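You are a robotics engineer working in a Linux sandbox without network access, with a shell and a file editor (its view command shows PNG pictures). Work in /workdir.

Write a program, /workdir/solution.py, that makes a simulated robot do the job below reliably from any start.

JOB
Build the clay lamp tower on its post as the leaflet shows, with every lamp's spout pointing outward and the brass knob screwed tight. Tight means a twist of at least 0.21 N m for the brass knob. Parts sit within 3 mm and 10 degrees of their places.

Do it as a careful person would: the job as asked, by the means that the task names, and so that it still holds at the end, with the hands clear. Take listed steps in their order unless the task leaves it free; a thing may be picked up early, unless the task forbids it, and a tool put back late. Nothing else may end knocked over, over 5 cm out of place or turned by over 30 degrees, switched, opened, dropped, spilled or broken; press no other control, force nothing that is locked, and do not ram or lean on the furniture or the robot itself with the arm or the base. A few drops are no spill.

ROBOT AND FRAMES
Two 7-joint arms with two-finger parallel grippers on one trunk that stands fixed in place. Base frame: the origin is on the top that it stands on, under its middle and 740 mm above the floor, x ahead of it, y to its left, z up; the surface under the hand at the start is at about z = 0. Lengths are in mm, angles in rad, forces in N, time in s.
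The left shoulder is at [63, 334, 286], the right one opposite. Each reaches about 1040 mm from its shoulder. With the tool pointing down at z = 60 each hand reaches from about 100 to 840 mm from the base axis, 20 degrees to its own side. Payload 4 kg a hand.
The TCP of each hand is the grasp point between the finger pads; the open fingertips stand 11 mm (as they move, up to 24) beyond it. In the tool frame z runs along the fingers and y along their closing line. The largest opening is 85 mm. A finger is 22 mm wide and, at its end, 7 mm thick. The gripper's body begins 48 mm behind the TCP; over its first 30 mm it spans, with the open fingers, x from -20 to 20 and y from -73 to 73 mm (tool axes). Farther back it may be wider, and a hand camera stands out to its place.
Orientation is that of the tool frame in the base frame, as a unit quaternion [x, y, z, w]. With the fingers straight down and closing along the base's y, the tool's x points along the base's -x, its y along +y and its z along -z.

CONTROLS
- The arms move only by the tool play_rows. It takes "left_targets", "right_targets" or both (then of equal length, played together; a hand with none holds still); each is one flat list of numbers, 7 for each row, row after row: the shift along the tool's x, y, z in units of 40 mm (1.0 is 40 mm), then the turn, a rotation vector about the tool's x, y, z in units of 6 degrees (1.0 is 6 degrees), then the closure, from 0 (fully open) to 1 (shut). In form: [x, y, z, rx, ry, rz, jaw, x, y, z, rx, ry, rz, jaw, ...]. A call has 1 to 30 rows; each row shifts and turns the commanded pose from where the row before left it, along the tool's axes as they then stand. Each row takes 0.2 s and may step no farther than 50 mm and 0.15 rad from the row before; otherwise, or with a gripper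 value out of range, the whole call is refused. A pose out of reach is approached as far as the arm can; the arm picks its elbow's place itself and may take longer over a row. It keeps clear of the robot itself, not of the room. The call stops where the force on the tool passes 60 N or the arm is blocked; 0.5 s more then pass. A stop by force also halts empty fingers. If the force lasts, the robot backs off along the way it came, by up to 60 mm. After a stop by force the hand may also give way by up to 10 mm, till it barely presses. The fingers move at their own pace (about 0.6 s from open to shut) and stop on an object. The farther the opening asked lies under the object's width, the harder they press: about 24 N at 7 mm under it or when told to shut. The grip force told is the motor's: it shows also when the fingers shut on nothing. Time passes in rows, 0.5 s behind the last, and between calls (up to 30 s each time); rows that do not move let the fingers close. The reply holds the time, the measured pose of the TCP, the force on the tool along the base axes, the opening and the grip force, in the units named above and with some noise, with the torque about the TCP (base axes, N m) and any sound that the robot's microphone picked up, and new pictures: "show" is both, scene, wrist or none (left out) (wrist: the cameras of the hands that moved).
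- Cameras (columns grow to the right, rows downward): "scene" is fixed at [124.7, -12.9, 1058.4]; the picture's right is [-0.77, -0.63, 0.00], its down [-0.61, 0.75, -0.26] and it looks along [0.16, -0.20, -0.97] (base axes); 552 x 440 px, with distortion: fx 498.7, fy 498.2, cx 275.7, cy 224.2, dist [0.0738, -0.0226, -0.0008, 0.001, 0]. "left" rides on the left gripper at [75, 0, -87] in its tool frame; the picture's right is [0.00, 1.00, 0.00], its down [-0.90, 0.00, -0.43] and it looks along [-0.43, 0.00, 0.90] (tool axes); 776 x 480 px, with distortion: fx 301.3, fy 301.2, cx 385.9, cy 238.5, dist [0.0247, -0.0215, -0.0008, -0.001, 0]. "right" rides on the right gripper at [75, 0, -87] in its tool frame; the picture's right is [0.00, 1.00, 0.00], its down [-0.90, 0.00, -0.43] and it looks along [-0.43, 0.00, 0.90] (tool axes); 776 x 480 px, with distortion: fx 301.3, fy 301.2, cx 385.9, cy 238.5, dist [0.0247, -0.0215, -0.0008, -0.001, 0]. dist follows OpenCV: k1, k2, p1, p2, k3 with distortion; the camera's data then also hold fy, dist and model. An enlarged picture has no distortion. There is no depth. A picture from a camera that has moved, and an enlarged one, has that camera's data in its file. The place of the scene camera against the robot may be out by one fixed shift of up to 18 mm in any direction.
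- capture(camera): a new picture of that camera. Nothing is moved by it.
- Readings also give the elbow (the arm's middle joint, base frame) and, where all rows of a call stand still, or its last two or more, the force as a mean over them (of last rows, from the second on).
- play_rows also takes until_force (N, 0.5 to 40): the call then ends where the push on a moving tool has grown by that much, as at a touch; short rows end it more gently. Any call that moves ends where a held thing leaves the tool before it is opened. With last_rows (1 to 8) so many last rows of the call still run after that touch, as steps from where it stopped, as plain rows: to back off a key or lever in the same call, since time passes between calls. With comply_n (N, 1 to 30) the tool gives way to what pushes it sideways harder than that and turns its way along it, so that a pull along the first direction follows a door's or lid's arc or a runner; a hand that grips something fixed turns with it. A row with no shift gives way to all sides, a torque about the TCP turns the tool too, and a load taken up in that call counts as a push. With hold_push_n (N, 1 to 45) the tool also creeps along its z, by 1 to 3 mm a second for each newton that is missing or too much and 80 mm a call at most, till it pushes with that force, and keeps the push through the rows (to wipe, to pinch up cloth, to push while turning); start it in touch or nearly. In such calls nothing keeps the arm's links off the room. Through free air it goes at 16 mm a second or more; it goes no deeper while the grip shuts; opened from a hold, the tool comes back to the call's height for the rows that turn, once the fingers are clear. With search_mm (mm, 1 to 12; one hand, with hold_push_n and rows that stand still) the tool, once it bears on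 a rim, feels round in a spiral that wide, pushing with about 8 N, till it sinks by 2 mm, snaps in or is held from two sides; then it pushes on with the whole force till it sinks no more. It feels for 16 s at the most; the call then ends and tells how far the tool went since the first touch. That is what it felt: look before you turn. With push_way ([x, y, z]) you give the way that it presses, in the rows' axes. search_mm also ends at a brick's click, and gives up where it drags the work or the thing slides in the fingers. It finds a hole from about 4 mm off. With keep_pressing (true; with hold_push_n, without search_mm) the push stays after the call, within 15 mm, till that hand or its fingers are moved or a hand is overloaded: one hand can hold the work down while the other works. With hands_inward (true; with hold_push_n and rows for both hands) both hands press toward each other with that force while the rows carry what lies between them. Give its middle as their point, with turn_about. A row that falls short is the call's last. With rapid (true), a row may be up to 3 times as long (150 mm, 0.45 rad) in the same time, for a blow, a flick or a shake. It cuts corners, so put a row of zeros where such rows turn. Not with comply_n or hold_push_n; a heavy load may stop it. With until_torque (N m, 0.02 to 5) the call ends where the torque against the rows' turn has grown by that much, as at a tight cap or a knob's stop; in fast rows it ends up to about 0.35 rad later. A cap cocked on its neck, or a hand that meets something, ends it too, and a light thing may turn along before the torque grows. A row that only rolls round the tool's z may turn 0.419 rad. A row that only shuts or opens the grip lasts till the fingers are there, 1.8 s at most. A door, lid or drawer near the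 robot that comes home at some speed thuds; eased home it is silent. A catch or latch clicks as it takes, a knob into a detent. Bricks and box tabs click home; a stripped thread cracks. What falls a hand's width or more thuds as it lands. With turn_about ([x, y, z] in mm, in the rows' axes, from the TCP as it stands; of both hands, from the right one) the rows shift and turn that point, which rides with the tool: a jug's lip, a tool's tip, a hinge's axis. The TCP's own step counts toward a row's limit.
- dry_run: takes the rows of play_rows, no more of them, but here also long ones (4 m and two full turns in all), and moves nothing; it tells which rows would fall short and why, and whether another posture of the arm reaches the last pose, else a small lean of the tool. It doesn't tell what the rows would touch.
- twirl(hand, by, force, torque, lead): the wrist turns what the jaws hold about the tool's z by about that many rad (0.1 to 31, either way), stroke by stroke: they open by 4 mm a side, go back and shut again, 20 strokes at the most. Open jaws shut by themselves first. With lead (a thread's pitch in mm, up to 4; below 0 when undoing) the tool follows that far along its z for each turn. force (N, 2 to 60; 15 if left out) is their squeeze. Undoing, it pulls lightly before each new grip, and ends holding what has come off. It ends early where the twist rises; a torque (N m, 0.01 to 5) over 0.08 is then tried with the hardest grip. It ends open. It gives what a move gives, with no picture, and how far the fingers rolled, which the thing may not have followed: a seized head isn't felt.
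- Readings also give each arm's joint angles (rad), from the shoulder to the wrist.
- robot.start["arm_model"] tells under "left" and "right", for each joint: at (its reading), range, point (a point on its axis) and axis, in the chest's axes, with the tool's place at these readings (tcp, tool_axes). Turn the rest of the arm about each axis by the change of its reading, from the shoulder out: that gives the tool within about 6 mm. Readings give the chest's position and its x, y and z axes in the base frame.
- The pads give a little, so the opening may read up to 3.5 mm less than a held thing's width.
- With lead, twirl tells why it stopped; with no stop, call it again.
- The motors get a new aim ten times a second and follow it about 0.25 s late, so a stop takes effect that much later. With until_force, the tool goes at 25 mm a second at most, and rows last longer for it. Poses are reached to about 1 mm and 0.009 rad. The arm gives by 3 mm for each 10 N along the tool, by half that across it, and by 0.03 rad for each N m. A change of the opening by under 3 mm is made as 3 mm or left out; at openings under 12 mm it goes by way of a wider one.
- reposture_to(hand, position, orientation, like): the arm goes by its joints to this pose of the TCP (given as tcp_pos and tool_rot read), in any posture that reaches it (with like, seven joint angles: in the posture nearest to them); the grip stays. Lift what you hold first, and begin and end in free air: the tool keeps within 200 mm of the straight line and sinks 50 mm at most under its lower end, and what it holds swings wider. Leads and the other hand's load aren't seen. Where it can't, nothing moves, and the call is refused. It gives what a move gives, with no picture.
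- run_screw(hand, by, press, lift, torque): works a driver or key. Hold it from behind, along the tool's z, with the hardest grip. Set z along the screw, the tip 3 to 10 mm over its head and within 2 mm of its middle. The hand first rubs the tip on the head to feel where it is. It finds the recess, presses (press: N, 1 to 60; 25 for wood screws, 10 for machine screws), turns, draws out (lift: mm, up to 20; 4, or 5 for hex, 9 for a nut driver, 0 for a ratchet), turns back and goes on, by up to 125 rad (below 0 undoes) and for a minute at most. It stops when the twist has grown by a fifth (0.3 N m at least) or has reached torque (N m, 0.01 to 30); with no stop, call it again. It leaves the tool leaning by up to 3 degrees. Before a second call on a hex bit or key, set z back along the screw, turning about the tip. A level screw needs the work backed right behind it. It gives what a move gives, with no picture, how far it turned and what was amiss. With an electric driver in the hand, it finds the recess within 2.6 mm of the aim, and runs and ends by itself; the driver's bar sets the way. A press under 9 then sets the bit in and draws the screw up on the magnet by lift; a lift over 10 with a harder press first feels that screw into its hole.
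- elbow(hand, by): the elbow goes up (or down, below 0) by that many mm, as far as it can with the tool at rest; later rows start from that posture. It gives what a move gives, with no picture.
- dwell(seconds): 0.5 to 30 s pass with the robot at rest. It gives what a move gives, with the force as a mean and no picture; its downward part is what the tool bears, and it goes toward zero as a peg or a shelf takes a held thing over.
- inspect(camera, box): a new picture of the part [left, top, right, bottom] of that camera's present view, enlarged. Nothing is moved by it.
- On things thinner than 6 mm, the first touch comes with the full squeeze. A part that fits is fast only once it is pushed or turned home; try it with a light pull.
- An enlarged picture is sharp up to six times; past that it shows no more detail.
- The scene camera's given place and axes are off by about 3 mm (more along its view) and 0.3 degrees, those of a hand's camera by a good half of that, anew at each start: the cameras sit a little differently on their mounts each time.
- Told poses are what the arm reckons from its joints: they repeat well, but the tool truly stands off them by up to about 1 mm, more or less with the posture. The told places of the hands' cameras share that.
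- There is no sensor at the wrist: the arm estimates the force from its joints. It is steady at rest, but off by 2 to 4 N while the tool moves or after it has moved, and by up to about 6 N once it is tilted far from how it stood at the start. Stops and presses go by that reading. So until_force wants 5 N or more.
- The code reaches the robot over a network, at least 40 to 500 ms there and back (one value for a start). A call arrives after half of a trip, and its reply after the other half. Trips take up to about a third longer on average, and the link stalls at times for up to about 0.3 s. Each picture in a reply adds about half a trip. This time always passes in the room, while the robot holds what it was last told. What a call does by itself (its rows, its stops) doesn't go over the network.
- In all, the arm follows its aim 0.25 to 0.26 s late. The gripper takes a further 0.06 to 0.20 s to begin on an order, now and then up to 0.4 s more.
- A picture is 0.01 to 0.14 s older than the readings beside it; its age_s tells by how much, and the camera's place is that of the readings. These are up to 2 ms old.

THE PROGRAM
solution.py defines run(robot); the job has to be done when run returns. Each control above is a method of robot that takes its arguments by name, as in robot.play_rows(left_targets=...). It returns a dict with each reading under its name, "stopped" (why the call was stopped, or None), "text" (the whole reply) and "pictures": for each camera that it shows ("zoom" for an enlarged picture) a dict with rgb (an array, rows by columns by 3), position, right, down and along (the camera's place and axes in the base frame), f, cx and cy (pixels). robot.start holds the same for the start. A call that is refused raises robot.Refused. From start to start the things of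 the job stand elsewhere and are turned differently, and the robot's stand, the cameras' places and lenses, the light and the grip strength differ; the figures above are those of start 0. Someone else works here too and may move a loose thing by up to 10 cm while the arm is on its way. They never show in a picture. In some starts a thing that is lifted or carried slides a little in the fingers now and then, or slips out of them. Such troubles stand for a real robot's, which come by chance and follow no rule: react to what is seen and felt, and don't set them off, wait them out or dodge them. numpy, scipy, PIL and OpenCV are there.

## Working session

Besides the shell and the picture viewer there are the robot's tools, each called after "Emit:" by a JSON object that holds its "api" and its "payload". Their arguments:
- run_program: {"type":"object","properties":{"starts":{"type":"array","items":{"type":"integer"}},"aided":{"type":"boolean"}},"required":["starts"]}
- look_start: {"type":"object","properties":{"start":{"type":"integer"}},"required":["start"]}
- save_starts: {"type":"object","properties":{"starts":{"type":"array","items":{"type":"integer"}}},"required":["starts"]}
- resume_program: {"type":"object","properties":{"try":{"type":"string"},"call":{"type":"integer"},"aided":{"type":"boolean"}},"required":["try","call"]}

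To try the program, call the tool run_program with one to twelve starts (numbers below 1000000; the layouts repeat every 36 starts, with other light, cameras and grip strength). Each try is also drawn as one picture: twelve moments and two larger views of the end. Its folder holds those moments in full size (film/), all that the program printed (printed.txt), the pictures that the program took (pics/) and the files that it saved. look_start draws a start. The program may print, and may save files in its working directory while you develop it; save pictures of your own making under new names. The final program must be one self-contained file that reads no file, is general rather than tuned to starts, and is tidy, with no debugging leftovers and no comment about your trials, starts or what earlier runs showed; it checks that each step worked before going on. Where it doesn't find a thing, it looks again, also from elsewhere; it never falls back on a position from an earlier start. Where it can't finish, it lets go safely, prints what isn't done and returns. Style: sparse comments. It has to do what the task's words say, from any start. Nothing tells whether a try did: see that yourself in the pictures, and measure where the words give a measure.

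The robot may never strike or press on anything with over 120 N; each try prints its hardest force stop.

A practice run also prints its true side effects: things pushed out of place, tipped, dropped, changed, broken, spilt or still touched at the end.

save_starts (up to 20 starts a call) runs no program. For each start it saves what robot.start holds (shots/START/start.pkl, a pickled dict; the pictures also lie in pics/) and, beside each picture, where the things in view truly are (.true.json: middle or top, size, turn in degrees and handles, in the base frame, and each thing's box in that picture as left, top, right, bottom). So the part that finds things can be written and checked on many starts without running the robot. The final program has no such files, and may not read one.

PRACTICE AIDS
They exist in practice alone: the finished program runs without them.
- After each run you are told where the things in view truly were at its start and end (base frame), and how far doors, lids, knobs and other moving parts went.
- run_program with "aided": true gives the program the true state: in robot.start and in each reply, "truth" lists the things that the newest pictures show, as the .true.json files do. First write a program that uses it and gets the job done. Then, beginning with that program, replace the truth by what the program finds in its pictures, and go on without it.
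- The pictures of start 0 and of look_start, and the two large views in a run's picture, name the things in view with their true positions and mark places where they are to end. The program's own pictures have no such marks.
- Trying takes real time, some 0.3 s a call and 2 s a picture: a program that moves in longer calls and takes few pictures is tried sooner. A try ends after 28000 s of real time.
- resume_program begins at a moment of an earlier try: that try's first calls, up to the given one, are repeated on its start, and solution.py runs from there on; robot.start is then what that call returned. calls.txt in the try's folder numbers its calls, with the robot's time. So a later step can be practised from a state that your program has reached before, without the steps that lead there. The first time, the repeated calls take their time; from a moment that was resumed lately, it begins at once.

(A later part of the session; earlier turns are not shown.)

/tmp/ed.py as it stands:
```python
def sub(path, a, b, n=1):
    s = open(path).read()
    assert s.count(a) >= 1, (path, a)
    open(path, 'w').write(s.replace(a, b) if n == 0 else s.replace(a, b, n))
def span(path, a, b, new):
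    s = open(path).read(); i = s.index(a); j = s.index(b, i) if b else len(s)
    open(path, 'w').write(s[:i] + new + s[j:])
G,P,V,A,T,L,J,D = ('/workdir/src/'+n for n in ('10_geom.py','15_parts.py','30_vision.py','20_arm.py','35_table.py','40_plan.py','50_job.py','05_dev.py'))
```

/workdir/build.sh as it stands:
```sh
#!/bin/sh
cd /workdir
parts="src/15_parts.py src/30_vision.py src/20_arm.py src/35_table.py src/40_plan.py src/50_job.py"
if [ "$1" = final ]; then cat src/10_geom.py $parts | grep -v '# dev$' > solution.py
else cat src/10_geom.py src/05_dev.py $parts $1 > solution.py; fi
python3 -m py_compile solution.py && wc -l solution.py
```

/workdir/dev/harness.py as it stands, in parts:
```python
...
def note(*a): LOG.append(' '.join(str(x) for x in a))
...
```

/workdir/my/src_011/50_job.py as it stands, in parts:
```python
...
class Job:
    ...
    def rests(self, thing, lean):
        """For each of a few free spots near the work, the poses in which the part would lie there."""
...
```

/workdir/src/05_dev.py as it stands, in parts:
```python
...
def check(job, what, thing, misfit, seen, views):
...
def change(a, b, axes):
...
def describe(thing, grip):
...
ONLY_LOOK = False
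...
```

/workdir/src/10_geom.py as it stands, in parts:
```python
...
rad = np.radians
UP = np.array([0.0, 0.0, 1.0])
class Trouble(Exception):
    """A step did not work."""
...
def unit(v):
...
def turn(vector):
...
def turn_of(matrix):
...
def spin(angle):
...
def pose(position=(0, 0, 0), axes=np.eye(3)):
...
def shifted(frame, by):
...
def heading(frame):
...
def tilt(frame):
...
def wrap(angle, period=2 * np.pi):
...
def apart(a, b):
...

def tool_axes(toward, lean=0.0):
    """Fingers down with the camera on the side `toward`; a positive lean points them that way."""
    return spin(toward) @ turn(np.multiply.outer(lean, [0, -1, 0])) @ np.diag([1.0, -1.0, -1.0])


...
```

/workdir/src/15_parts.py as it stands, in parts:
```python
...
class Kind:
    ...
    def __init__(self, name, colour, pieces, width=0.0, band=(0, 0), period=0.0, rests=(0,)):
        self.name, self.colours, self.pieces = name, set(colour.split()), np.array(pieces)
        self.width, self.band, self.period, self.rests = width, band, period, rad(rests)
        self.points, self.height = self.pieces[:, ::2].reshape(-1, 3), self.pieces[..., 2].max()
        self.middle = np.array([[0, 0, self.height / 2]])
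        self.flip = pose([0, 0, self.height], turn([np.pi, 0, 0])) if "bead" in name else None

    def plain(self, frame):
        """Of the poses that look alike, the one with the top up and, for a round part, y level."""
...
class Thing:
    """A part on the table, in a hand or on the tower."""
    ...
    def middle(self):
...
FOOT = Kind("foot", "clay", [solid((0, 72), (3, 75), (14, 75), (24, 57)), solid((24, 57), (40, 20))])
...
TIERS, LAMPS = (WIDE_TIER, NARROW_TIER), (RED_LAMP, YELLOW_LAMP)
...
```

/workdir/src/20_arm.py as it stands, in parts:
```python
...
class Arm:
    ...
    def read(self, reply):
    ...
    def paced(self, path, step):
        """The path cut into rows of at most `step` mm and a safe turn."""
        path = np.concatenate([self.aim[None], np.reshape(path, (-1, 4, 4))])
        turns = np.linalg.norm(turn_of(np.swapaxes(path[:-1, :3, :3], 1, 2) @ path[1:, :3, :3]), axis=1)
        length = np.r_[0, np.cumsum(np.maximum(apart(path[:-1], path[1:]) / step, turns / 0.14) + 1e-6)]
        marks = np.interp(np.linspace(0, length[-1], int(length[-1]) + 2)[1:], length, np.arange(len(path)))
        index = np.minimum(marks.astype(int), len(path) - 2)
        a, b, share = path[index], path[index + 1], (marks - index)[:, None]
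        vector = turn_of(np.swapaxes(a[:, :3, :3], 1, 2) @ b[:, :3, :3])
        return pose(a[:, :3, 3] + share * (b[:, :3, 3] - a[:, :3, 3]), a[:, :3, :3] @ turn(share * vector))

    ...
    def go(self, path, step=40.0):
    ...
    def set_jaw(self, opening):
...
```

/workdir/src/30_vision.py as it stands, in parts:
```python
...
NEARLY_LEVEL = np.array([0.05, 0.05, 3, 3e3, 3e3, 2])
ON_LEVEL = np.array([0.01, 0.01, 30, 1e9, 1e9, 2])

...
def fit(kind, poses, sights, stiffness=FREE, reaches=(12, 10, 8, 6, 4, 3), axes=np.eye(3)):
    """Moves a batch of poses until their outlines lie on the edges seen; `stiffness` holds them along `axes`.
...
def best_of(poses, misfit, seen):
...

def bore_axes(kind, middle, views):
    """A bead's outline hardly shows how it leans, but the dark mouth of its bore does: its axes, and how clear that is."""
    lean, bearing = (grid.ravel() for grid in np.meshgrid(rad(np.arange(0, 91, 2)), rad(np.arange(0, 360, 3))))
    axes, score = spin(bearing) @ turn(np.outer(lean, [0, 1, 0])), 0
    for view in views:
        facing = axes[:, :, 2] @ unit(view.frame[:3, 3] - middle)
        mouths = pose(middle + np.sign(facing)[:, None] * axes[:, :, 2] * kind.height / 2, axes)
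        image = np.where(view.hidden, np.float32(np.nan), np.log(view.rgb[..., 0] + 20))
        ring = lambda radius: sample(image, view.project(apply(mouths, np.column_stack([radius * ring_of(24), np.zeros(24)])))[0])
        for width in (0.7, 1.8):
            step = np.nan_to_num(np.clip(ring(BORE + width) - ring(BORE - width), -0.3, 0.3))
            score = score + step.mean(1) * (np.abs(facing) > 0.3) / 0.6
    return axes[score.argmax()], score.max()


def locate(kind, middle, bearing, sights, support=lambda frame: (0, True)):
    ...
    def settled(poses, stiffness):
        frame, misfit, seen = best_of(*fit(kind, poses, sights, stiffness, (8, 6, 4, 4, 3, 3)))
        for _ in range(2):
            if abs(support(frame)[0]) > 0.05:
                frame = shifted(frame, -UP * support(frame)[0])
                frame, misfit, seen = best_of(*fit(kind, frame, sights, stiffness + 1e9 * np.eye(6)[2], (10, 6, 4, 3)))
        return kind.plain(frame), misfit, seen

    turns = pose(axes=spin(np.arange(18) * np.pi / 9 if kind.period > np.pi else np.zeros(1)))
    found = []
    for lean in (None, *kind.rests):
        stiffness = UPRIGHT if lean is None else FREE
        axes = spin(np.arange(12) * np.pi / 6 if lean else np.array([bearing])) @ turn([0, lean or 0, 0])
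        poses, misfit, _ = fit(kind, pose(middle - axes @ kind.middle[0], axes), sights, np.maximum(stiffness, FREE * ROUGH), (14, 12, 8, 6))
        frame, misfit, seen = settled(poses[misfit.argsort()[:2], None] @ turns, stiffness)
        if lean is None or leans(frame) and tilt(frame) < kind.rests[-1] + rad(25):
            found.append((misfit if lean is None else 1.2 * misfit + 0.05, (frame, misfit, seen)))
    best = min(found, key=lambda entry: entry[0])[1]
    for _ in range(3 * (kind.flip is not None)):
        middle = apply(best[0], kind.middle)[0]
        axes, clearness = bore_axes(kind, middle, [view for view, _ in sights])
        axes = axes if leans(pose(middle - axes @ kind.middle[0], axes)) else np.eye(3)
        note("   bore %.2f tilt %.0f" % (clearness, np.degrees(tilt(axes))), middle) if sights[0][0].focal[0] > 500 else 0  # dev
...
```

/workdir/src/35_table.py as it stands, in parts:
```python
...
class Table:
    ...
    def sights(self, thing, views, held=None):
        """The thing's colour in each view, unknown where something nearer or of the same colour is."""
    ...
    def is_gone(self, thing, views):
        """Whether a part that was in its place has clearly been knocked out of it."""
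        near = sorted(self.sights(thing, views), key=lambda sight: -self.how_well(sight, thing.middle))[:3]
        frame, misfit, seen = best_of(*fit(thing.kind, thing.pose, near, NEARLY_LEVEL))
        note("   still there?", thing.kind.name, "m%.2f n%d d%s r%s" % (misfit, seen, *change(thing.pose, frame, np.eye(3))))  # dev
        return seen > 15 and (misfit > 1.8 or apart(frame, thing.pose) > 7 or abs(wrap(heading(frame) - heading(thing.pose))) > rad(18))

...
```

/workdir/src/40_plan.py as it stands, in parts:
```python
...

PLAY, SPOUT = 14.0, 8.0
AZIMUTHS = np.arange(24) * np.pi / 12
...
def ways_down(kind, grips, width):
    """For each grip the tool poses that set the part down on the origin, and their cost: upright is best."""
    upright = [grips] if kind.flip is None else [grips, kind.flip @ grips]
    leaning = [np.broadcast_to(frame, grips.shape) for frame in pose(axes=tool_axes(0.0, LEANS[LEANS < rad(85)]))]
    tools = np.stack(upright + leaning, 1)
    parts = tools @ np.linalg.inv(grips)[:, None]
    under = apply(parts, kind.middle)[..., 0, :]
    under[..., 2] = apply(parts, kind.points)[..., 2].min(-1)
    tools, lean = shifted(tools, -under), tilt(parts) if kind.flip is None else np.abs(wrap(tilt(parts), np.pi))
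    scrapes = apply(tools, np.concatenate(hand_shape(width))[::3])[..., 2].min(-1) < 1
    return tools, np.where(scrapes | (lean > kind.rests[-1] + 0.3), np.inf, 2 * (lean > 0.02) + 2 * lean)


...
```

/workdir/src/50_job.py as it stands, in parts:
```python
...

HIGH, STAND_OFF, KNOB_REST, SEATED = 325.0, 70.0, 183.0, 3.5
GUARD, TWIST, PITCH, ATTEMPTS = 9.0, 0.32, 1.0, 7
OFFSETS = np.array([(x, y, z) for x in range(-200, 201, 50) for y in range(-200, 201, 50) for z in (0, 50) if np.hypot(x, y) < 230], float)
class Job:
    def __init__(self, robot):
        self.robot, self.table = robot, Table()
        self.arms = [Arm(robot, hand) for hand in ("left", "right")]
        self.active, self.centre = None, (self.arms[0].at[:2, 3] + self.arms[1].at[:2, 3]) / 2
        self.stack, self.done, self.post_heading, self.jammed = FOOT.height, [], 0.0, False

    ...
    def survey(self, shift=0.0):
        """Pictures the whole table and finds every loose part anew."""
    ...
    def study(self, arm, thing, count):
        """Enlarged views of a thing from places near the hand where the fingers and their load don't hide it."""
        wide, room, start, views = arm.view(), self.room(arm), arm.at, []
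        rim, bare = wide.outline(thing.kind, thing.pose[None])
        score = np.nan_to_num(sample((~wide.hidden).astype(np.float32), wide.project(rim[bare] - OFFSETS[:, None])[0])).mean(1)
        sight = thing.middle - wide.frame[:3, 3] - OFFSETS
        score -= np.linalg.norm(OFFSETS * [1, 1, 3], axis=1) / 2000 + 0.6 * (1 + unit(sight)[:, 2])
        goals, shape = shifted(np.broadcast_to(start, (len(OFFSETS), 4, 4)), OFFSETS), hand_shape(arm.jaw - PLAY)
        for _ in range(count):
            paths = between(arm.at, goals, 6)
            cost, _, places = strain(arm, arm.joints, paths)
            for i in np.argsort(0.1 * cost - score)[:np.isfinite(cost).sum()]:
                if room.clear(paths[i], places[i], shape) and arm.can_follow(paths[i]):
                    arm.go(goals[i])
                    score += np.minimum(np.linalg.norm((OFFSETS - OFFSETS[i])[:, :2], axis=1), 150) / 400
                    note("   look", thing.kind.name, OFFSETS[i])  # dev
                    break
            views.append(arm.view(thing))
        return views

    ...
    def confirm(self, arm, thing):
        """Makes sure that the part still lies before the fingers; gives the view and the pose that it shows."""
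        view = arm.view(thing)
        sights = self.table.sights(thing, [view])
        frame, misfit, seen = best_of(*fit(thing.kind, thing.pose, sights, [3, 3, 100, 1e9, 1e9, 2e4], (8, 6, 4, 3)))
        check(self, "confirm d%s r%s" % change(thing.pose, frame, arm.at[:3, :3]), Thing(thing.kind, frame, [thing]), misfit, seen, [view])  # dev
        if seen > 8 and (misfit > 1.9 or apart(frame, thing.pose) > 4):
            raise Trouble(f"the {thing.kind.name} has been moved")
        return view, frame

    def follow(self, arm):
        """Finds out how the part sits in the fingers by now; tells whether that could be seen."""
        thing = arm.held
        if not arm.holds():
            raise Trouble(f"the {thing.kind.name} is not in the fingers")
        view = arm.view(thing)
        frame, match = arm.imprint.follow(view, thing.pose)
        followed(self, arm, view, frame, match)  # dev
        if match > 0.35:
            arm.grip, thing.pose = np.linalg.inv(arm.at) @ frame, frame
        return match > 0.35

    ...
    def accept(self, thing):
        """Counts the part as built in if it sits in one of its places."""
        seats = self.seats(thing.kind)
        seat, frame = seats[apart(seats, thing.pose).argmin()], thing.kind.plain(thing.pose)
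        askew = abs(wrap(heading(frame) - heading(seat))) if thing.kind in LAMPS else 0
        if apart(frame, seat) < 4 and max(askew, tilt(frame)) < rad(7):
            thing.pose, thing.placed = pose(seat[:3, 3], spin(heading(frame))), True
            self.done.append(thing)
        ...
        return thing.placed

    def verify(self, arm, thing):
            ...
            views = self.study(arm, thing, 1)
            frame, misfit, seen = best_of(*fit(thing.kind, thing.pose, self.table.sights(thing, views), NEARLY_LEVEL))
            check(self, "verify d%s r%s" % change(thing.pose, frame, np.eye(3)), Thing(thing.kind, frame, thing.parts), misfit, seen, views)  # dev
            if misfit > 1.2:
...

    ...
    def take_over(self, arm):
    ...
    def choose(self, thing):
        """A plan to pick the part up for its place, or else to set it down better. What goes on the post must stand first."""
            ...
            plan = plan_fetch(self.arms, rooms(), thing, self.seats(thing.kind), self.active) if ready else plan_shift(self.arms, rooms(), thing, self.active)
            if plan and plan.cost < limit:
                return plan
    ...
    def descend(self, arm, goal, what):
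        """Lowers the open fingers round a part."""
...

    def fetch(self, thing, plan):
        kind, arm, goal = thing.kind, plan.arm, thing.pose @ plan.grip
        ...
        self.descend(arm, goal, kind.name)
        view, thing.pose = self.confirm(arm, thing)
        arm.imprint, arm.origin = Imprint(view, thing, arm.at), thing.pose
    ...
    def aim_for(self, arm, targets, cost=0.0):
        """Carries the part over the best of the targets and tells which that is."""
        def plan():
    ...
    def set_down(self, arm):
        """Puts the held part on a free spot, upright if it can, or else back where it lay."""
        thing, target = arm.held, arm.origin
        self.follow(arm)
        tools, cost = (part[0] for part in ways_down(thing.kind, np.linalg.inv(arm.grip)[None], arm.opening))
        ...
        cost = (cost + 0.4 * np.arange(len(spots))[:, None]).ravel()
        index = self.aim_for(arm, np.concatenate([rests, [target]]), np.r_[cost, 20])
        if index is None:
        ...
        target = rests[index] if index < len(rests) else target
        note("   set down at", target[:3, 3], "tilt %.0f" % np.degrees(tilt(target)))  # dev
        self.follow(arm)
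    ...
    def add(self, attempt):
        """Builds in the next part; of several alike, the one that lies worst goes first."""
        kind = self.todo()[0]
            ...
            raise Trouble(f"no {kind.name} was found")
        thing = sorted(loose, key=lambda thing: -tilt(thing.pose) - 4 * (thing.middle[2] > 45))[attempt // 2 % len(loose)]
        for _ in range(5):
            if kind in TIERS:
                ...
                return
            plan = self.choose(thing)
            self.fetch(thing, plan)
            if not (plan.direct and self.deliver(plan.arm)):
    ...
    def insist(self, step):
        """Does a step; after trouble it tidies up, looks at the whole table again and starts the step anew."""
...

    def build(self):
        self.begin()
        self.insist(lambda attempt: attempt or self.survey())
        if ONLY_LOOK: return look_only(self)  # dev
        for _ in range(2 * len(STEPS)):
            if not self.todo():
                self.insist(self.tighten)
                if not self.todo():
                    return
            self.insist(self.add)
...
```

```bash
cd /workdir && cat > /tmp/e1.py <<'EOF'
exec(open('/tmp/ed.py').read())
sub(P, '''        self.flip = pose([0, 0, self.height], turn([np.pi, 0, 0])) if "bead" in name else None
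''', '''        self.flip = pose([0, 0, self.height], turn([np.pi, 0, 0])) if "bead" in name else None
        self.turns = pose(axes=spin(np.arange(18 if "lamp" in name else 1) * np.pi / 9))
''')
sub(V, '''def bore_axes(''', '''def refit(thing, sights, stiffness, **options):
    """The fit near the pose that a part is thought to have. A spout that is not there is looked for all round."""
    poses, misfit, seen = fit(thing.kind, thing.pose @ thing.kind.turns, sights, stiffness, **options)
    best = np.argmin(misfit + 0.3 * (np.arange(len(poses)) > 0))
    return poses[best], misfit[best], seen[best]


def bore_axes(''')
sub(V, '''    turns = pose(axes=spin(np.arange(18) * np.pi / 9 if kind.period > np.pi else np.zeros(1)))
''', '')
sub(V, "None] @ turns, stiffness)", "None] @ kind.turns, stiffness)")
sub(G, '''def tool_axes(''', '''def turned(a, b):
    return np.linalg.norm(turn_of(np.swapaxes(a[..., :3, :3], -1, -2) @ b[..., :3, :3]), axis=-1)


def tool_axes(''')
sub(A, '''        turns = np.linalg.norm(turn_of(np.swapaxes(path[:-1, :3, :3], 1, 2) @ path[1:, :3, :3]), axis=1)
        length = np.r_[0, np.cumsum(np.maximum(apart(path[:-1], path[1:]) / step, turns / 0.14) + 1e-6)]
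''', '''        length = np.r_[0, np.cumsum(np.maximum(apart(path[:-1], path[1:]) / step, turned(path[:-1], path[1:]) / 0.14) + 1e-6)]
''')
sub(T, "frame, misfit, seen = best_of(*fit(thing.kind, thing.pose, near, NEARLY_LEVEL))", "frame, misfit, seen = refit(thing, near, NEARLY_LEVEL)")
sub(T, "abs(wrap(heading(frame) - heading(thing.pose))) > rad(18))", "turned(frame, thing.pose) > rad(15))")
sub(L, "2 * (lean > 0.02) + 2 * lean)", "2 * (lean > 0.02) + 2 * lean + 4 * (lean > TOPPLES))")
sub(L, "PLAY, SPOUT = 14.0, 8.0", "PLAY, SPOUT, TOPPLES = 14.0, 8.0, rad(46)")
sub(J, '''        score -= np.linalg.norm(OFFSETS * [1, 1, 3], axis=1) / 2000 + 0.6 * (1 + unit(sight)[:, 2])
''', '''        facing = thing.pose[:3, 2] * np.sign(thing.pose[2, 2]) if thing.kind in LAMPS else UP
        score -= np.linalg.norm(OFFSETS * [1, 1, 3], axis=1) / 2000 + 0.6 * (1 + unit(sight) @ facing)
''')
span(J, "        sights = self.table.sights(thing, [view])\n        frame, misfit, seen = best_of(*fit(thing.kind, thing.pose, sights, [3", "    def follow(self, arm)", '''        frame, misfit, seen = refit(thing, self.table.sights(thing, [view]), NEARLY_STILL, reaches=(8, 6, 4, 3),
                                    axes=thing.pose[:3, :3] if thing.kind in LAMPS else np.eye(3))
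        check(self, "confirm d%s r%s" % change(thing.pose, frame, arm.at[:3, :3]), Thing(thing.kind, frame, [thing]), misfit, seen, [view])  # dev
        if seen > 8 and (misfit > 1.9 or apart(frame, thing.pose) > (4 if turned(frame, thing.pose) < ASKEW else 8)):
            raise Trouble(f"the {thing.kind.name} has been moved")
        return view, frame

''')
sub(V, "ON_LEVEL = ", "NEARLY_STILL = np.array([3, 3, 100, 1e9, 1e9, 5e3])\nON_LEVEL = ")
sub(J, "frame, misfit, seen = best_of(*fit(thing.kind, thing.pose, self.table.sights(thing, views), NEARLY_LEVEL))", "frame, misfit, seen = refit(thing, self.table.sights(thing, views), NEARLY_LEVEL)")
sub(J, "max(askew, tilt(frame)) < rad(7):", "max(askew, tilt(frame)) < ASKEW:")
sub(J, "HIGH, STAND_OFF, KNOB_REST, SEATED = 325.0, 70.0, 183.0, 3.5", "HIGH, STAND_OFF, KNOB_REST, SEATED, ASKEW = 325.0, 70.0, 183.0, 3.5, rad(7)")
sub(J, "            if plan and plan.cost < limit:", "            if plan and plan.cost < limit and self.active in (None, plan.arm):")
span(J, "    def fetch(self, thing, plan):", "        view, thing.pose = self.confirm(arm, thing)", '''    def approach(self, thing):
        """Brings the open fingers over the part, and plans anew if it proves to be turned another way."""
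        for _ in range(3):
            plan = self.choose(thing)
            arm, goal = plan.arm, thing.pose @ plan.grip
            note("plan", thing.kind.name, arm.hand, "cost %.1f" % plan.cost, "direct" if plan.direct else "SHIFT w%d" % plan.width, describe(thing, plan.grip))  # dev
            self.take_over(arm)
            self.table.mishaps.append(goal)
            arm.set_jaw(plan.width + PLAY)
            arm.go(plan.path)
            arm.go(shifted(goal, UP * STAND_OFF), 30)
            frame = self.confirm(arm, thing)[1]
            if turned(frame, thing.pose) < ASKEW:
                return plan
            thing.pose = frame
            self.table.mishaps.pop()
        raise Trouble(f"the way in which the {thing.kind.name} is turned was not made out")

    def fetch(self, thing, plan):
        """Grips and lifts the part. Until that has worked, the grip stands listed as a mishap."""
        kind, arm, goal = thing.kind, plan.arm, thing.pose @ plan.grip
        self.descend(arm, goal, kind.name)
''')
sub(J, "            plan = self.choose(thing)\n            self.fetch(thing, plan)", "            plan = self.approach(thing)\n            self.fetch(thing, plan)")
sub(J, "        thing, target = arm.held, arm.origin\n", "        thing = arm.held\n")
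span(J, "        index = self.aim_for(arm, np.concatenate([rests, [target]])", '        note("   set down at"', '''        index = self.aim_for(arm, rests, cost)
        target = arm.origin if index is None else rests[index]
        if index is None:
            self.table.mishaps.append(target @ np.linalg.inv(arm.grip))
''')
sub(J, '''        """Carries the part over the best of the targets and tells which that is."""''', '''        """Carries the part over the best of the targets and tells which that is; with no way there, back over where it lay."""''')
sub(J, '''        thing = sorted(loose, key=lambda thing: -tilt(thing.pose) - 4 * (thing.middle[2] > 45))[attempt // 2 % len(loose)]
''', '''        tries = lambda thing: sum(np.linalg.norm(thing.middle - point) < 20 for point in self.tried)
        thing = min(loose, key=lambda thing: 10 * tries(thing) - tilt(thing.pose) - 4 * (thing.middle[2] > 45))
        self.tried.append(thing.middle)
''')
sub(J, '''of several alike, the one that lies worst goes first."""''', '''of several alike that have not been tried, the one that lies worst goes first."""''')
sub(J, "        self.stack, self.done, self.post_heading, self.jammed = FOOT.height, [], 0.0, False", "        self.stack, self.done, self.tried, self.post_heading, self.jammed = FOOT.height, [], [], 0.0, False")
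sub(J, '''        self.insist(lambda attempt: attempt or self.survey())
        if ONLY_LOOK''', '''        self.insist(self.look_round)
        if ONLY_LOOK''')
sub(J, '''                self.insist(self.tighten)
''', '''                self.insist(self.tighten)
                self.insist(self.look_round)
''')
sub(J, '''    def build(self):''', '''    def look_round(self, attempt):
        if not attempt:
            self.survey()

    def build(self):''')
EOF
python3 /tmp/e1.py && ./build.sh && cat dev/whole.py && ls my/states
```

```text
1685 solution.py
exec(open('/workdir/dev/harness.py').read())
for S in map(int,sys.argv[1:]):
    job=load(S); LOG.clear(); t0=time.time()
    for th in job.table.things:
        if th.kind in LAMPS and tilt(th.pose)<rad(11): fall(th,job.table)
    try:
        while job.todo():
            for attempt in range(7):
                try: job.add(attempt); break
                except Trouble as e: note('TROUBLE',e); job.recover(); job.take_over(None)
            else: raise Trouble('gave up')
        knob=job.table.all(KNOB)[0]; job.close_in(knob,pose(UP*(8+fingertip(KNOB.width)),tool_axes(AZIMUTHS))); job.recover(); job.take_over(None)
    except Trouble as e: note('FAILED',e)
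    print('==',S,'rows',job.robot.rows,'elbow to wall %.0f'%(job.robot.worst-job.table.wall),'%.0fs'%(time.time()-t0))
    for l in LOG:
        m=re.search(r'cost ([\d.]+)',l)
        if re.search('TROUBLE|FAILED|LIMIT|SHIFT|reposture|set down',l) or m and float(m[1])>6: print('  ',l[:170],flush=True)
10.pkl
11.pkl
12.pkl
13.pkl
15.pkl
2.pkl
22.pkl
24.pkl
25.pkl
28.pkl
30.pkl
31.pkl
33.pkl
35.pkl
4.pkl
5.pkl
6.pkl
7.pkl
8.pkl
9.pkl
```

```bash
cd /workdir && export OMP_NUM_THREADS=1 && (timeout 560 python3 dev/whole.py 22 8 24 5 > /tmp/w1.txt 2>&1 & timeout 560 python3 dev/whole.py 15 28 31 35 > /tmp/w2.txt 2>&1; wait); cat /tmp/w1.txt /tmp/w2.txt | cut -c1-150
```

```text
== 22 rows 3254 elbow to wall 127 30s
   plan short bead left cost 1.1 SHIFT w40 tilt 32 lean 35 az 15 z 30 | world slant 9 toward -77
      set down at [ 390. -120.   12.] tilt 0
   plan red lamp left cost 8.1 SHIFT w56 tilt 53 lean -50 az -90 z 32 | world slant 16 toward 8
      set down at [390. 364.  12.] tilt 0
   plan red lamp right cost 1.8 SHIFT w48 tilt 0 lean 35 az -45 z 27 | world slant 35 toward 115
      set down at [388. 362.  12.] tilt 0
      set down at [388. 362.  12.] tilt 0
      reposture left [ 2.4 -0.3  2.9  1.7 -0.2  1.3  2.1] [419.9 426.5 262. ] [320. 580. 325.] [inf]
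   plan brass knob right cost 2.0 SHIFT w30 tilt 84 lean 63 az 0 z 21 | world slant 21 toward 114
      set down at [ 390. -130.   12.] tilt 0
== 8 rows 3392 elbow to wall 137 34s
   plan short bead left cost 1.5 SHIFT w40 tilt 90 lean 63 az 0 z 21 | world slant 27 toward -86
      set down at [362. 206.  12.] tilt 0
   TROUBLE there is no way to take the red lamp
   plan red lamp left cost 8.2 SHIFT w56 tilt 55 lean 105 az 75 z 19 | world slant 50 toward 177
      set down at [356.2 201.2  18.1] tilt 42
   plan red lamp left cost 2.9 SHIFT w56 tilt 50 lean 48 az 60 z 32 | world slant 11 toward -130
      set down at [352. 194.  12.] tilt 0
   plan brass knob right cost 10.7 SHIFT w30 tilt 91 lean 105 az 15 z 3 | world slant 21 toward 127
      set down at [ 375.  -224.2   20.7] tilt 42
   plan brass knob right cost 1.9 SHIFT w30 tilt 90 lean 63 az 0 z 21 | world slant 27 toward 120
      set down at [ 368. -212.   12.] tilt 0
== 24 rows 3114 elbow to wall 75 26s
   plan red lamp left cost 3.1 SHIFT w48 tilt 0 lean 48 az 30 z 33 | world slant 48 toward -135
      set down at [348. 490.  12.] tilt 0
      reposture left [ 2.6 -0.3  3.   2.  -0.3  1.6  2.8] [236.5 290.  262. ] [220. 680. 325.] [inf]
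   plan red lamp left cost 1.6 SHIFT w48 tilt 0 lean -18 az -165 z 27 | world slant 18 toward 4
      set down at [348. 490.  12.] tilt 0
   plan brass knob right cost 10.4 SHIFT w30 tilt 89 lean 90 az -15 z 11 | world slant 15 toward -66
      set down at [337.8 -23.   20.7] tilt 42
   plan brass knob right cost 1.8 SHIFT w30 tilt 90 lean 63 az 0 z 21 | world slant 27 toward -30
      set down at [366. 454.  12.] tilt 0
== 5 rows 3114 elbow to wall 105 27s
   plan red lamp left cost 2.4 SHIFT w48 tilt 0 lean 48 az -15 z 30 | world slant 48 toward 180
      set down at [348. 490.  12.] tilt 0
   plan red lamp left cost 1.8 SHIFT w48 tilt 0 lean -18 az 165 z 27 | world slant 18 toward -25
      set down at [348. 490.  12.] tilt 0
      reposture left [ 2.8 -0.5  3.   1.7 -0.3  1.7  2.7] [333.8 277.8 262. ] [244. 668. 325.] [inf]
   TROUBLE no arm gets there
   plan brass knob right cost 12.7 SHIFT w42 tilt 92 lean 151 az 91 z 21 | world slant 30 toward 89
      set down at [364.8 -56.8  26.8] tilt 90
   plan brass knob right cost 2.0 SHIFT w30 tilt 90 lean 63 az 0 z 21 | world slant 27 toward 135
      set down at [240. -42.  12.] tilt 0
== 15 rows 3172 elbow to wall 132 29s
      reposture right [ 1.1  0.3  0.2  1.7  2.7 -1.1 -1.7] [268.8  71.2 262. ] [ 395.1 -388.6  325. ] [inf]
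   plan red lamp right cost 1.6 SHIFT w48 tilt 0 lean 35 az -30 z 32 | world slant 35 toward 130
      set down at [350. 352.  12.] tilt 0
   plan red lamp left cost 2.1 SHIFT w48 tilt 0 lean 35 az 0 z 27 | world slant 35 toward -151
      set down at [350. 352.  12.] tilt 0
   plan brass knob left cost 11.1 SHIFT w30 tilt 89 lean 125 az 0 z 5 | world slant 36 toward -98
      set down at [ 359.8 -111.    25.3] tilt 69
   plan brass knob left cost 2.1 SHIFT w30 tilt 90 lean 63 az 0 z 21 | world slant 27 toward -120
      set down at [ 350. -128.   12.] tilt 0
== 28 rows 3565 elbow to wall 92 31s
   plan red lamp left cost 4.0 SHIFT w48 tilt 0 lean 48 az 30 z 28 | world slant 48 toward -135
      set down at [350. 488.  12.] tilt 0
   plan red lamp left cost 2.3 SHIFT w48 tilt 0 lean -18 az -135 z 27 | world slant 18 toward 35
      set down at [350. 488.  12.] tilt 0
   plan red lamp left cost 2.3 SHIFT w48 tilt 0 lean 48 az 0 z 26 | world slant 48 toward 160
      set down at [350. 488.  12.] tilt 0
   plan red lamp left cost 1.0 SHIFT w48 tilt 0 lean 0 az -15 z 27 | world slant 0 toward 90
      set down at [350. 488.  12.] tilt 0
   plan red lamp left cost 7.7 direct tilt 0 lean -35 az 45 z 29 | world slant 35 toward 105
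   plan brass knob right cost 7.1 SHIFT w30 tilt 113 lean 71 az 0 z 16 | world slant 42 toward -12
      set down at [356.2 -36.7  19.6] tilt 36
   plan brass knob right cost 2.4 SHIFT w30 tilt 90 lean 63 az 0 z 21 | world slant 27 toward 120
      set down at [364. 458.  12.] tilt 0
== 31 rows 2725 elbow to wall 130 22s
   plan brass knob right cost 5.6 SHIFT w30 tilt 90 lean 90 az 0 z 11 | world slant 0 toward 177
      set down at [ 372.3 -132.3   19.3] tilt 34
   plan brass knob right cost 1.9 SHIFT w30 tilt 90 lean 63 az 0 z 21 | world slant 27 toward 135
      set down at [ 364. -124.   12.] tilt 0
== 35 rows 2721 elbow to wall 212 19s
   plan short bead left cost 1.2 SHIFT w40 tilt 52 lean -35 az 180 z 25 | world slant 17 toward -3
      set down at [598. 276.   0.] tilt 0
   plan yellow lamp left cost 3.7 SHIFT w48 tilt 58 lean 63 az -15 z 33 | world slant 23 toward -163
      set down at [390. 252.  12.] tilt 0
```

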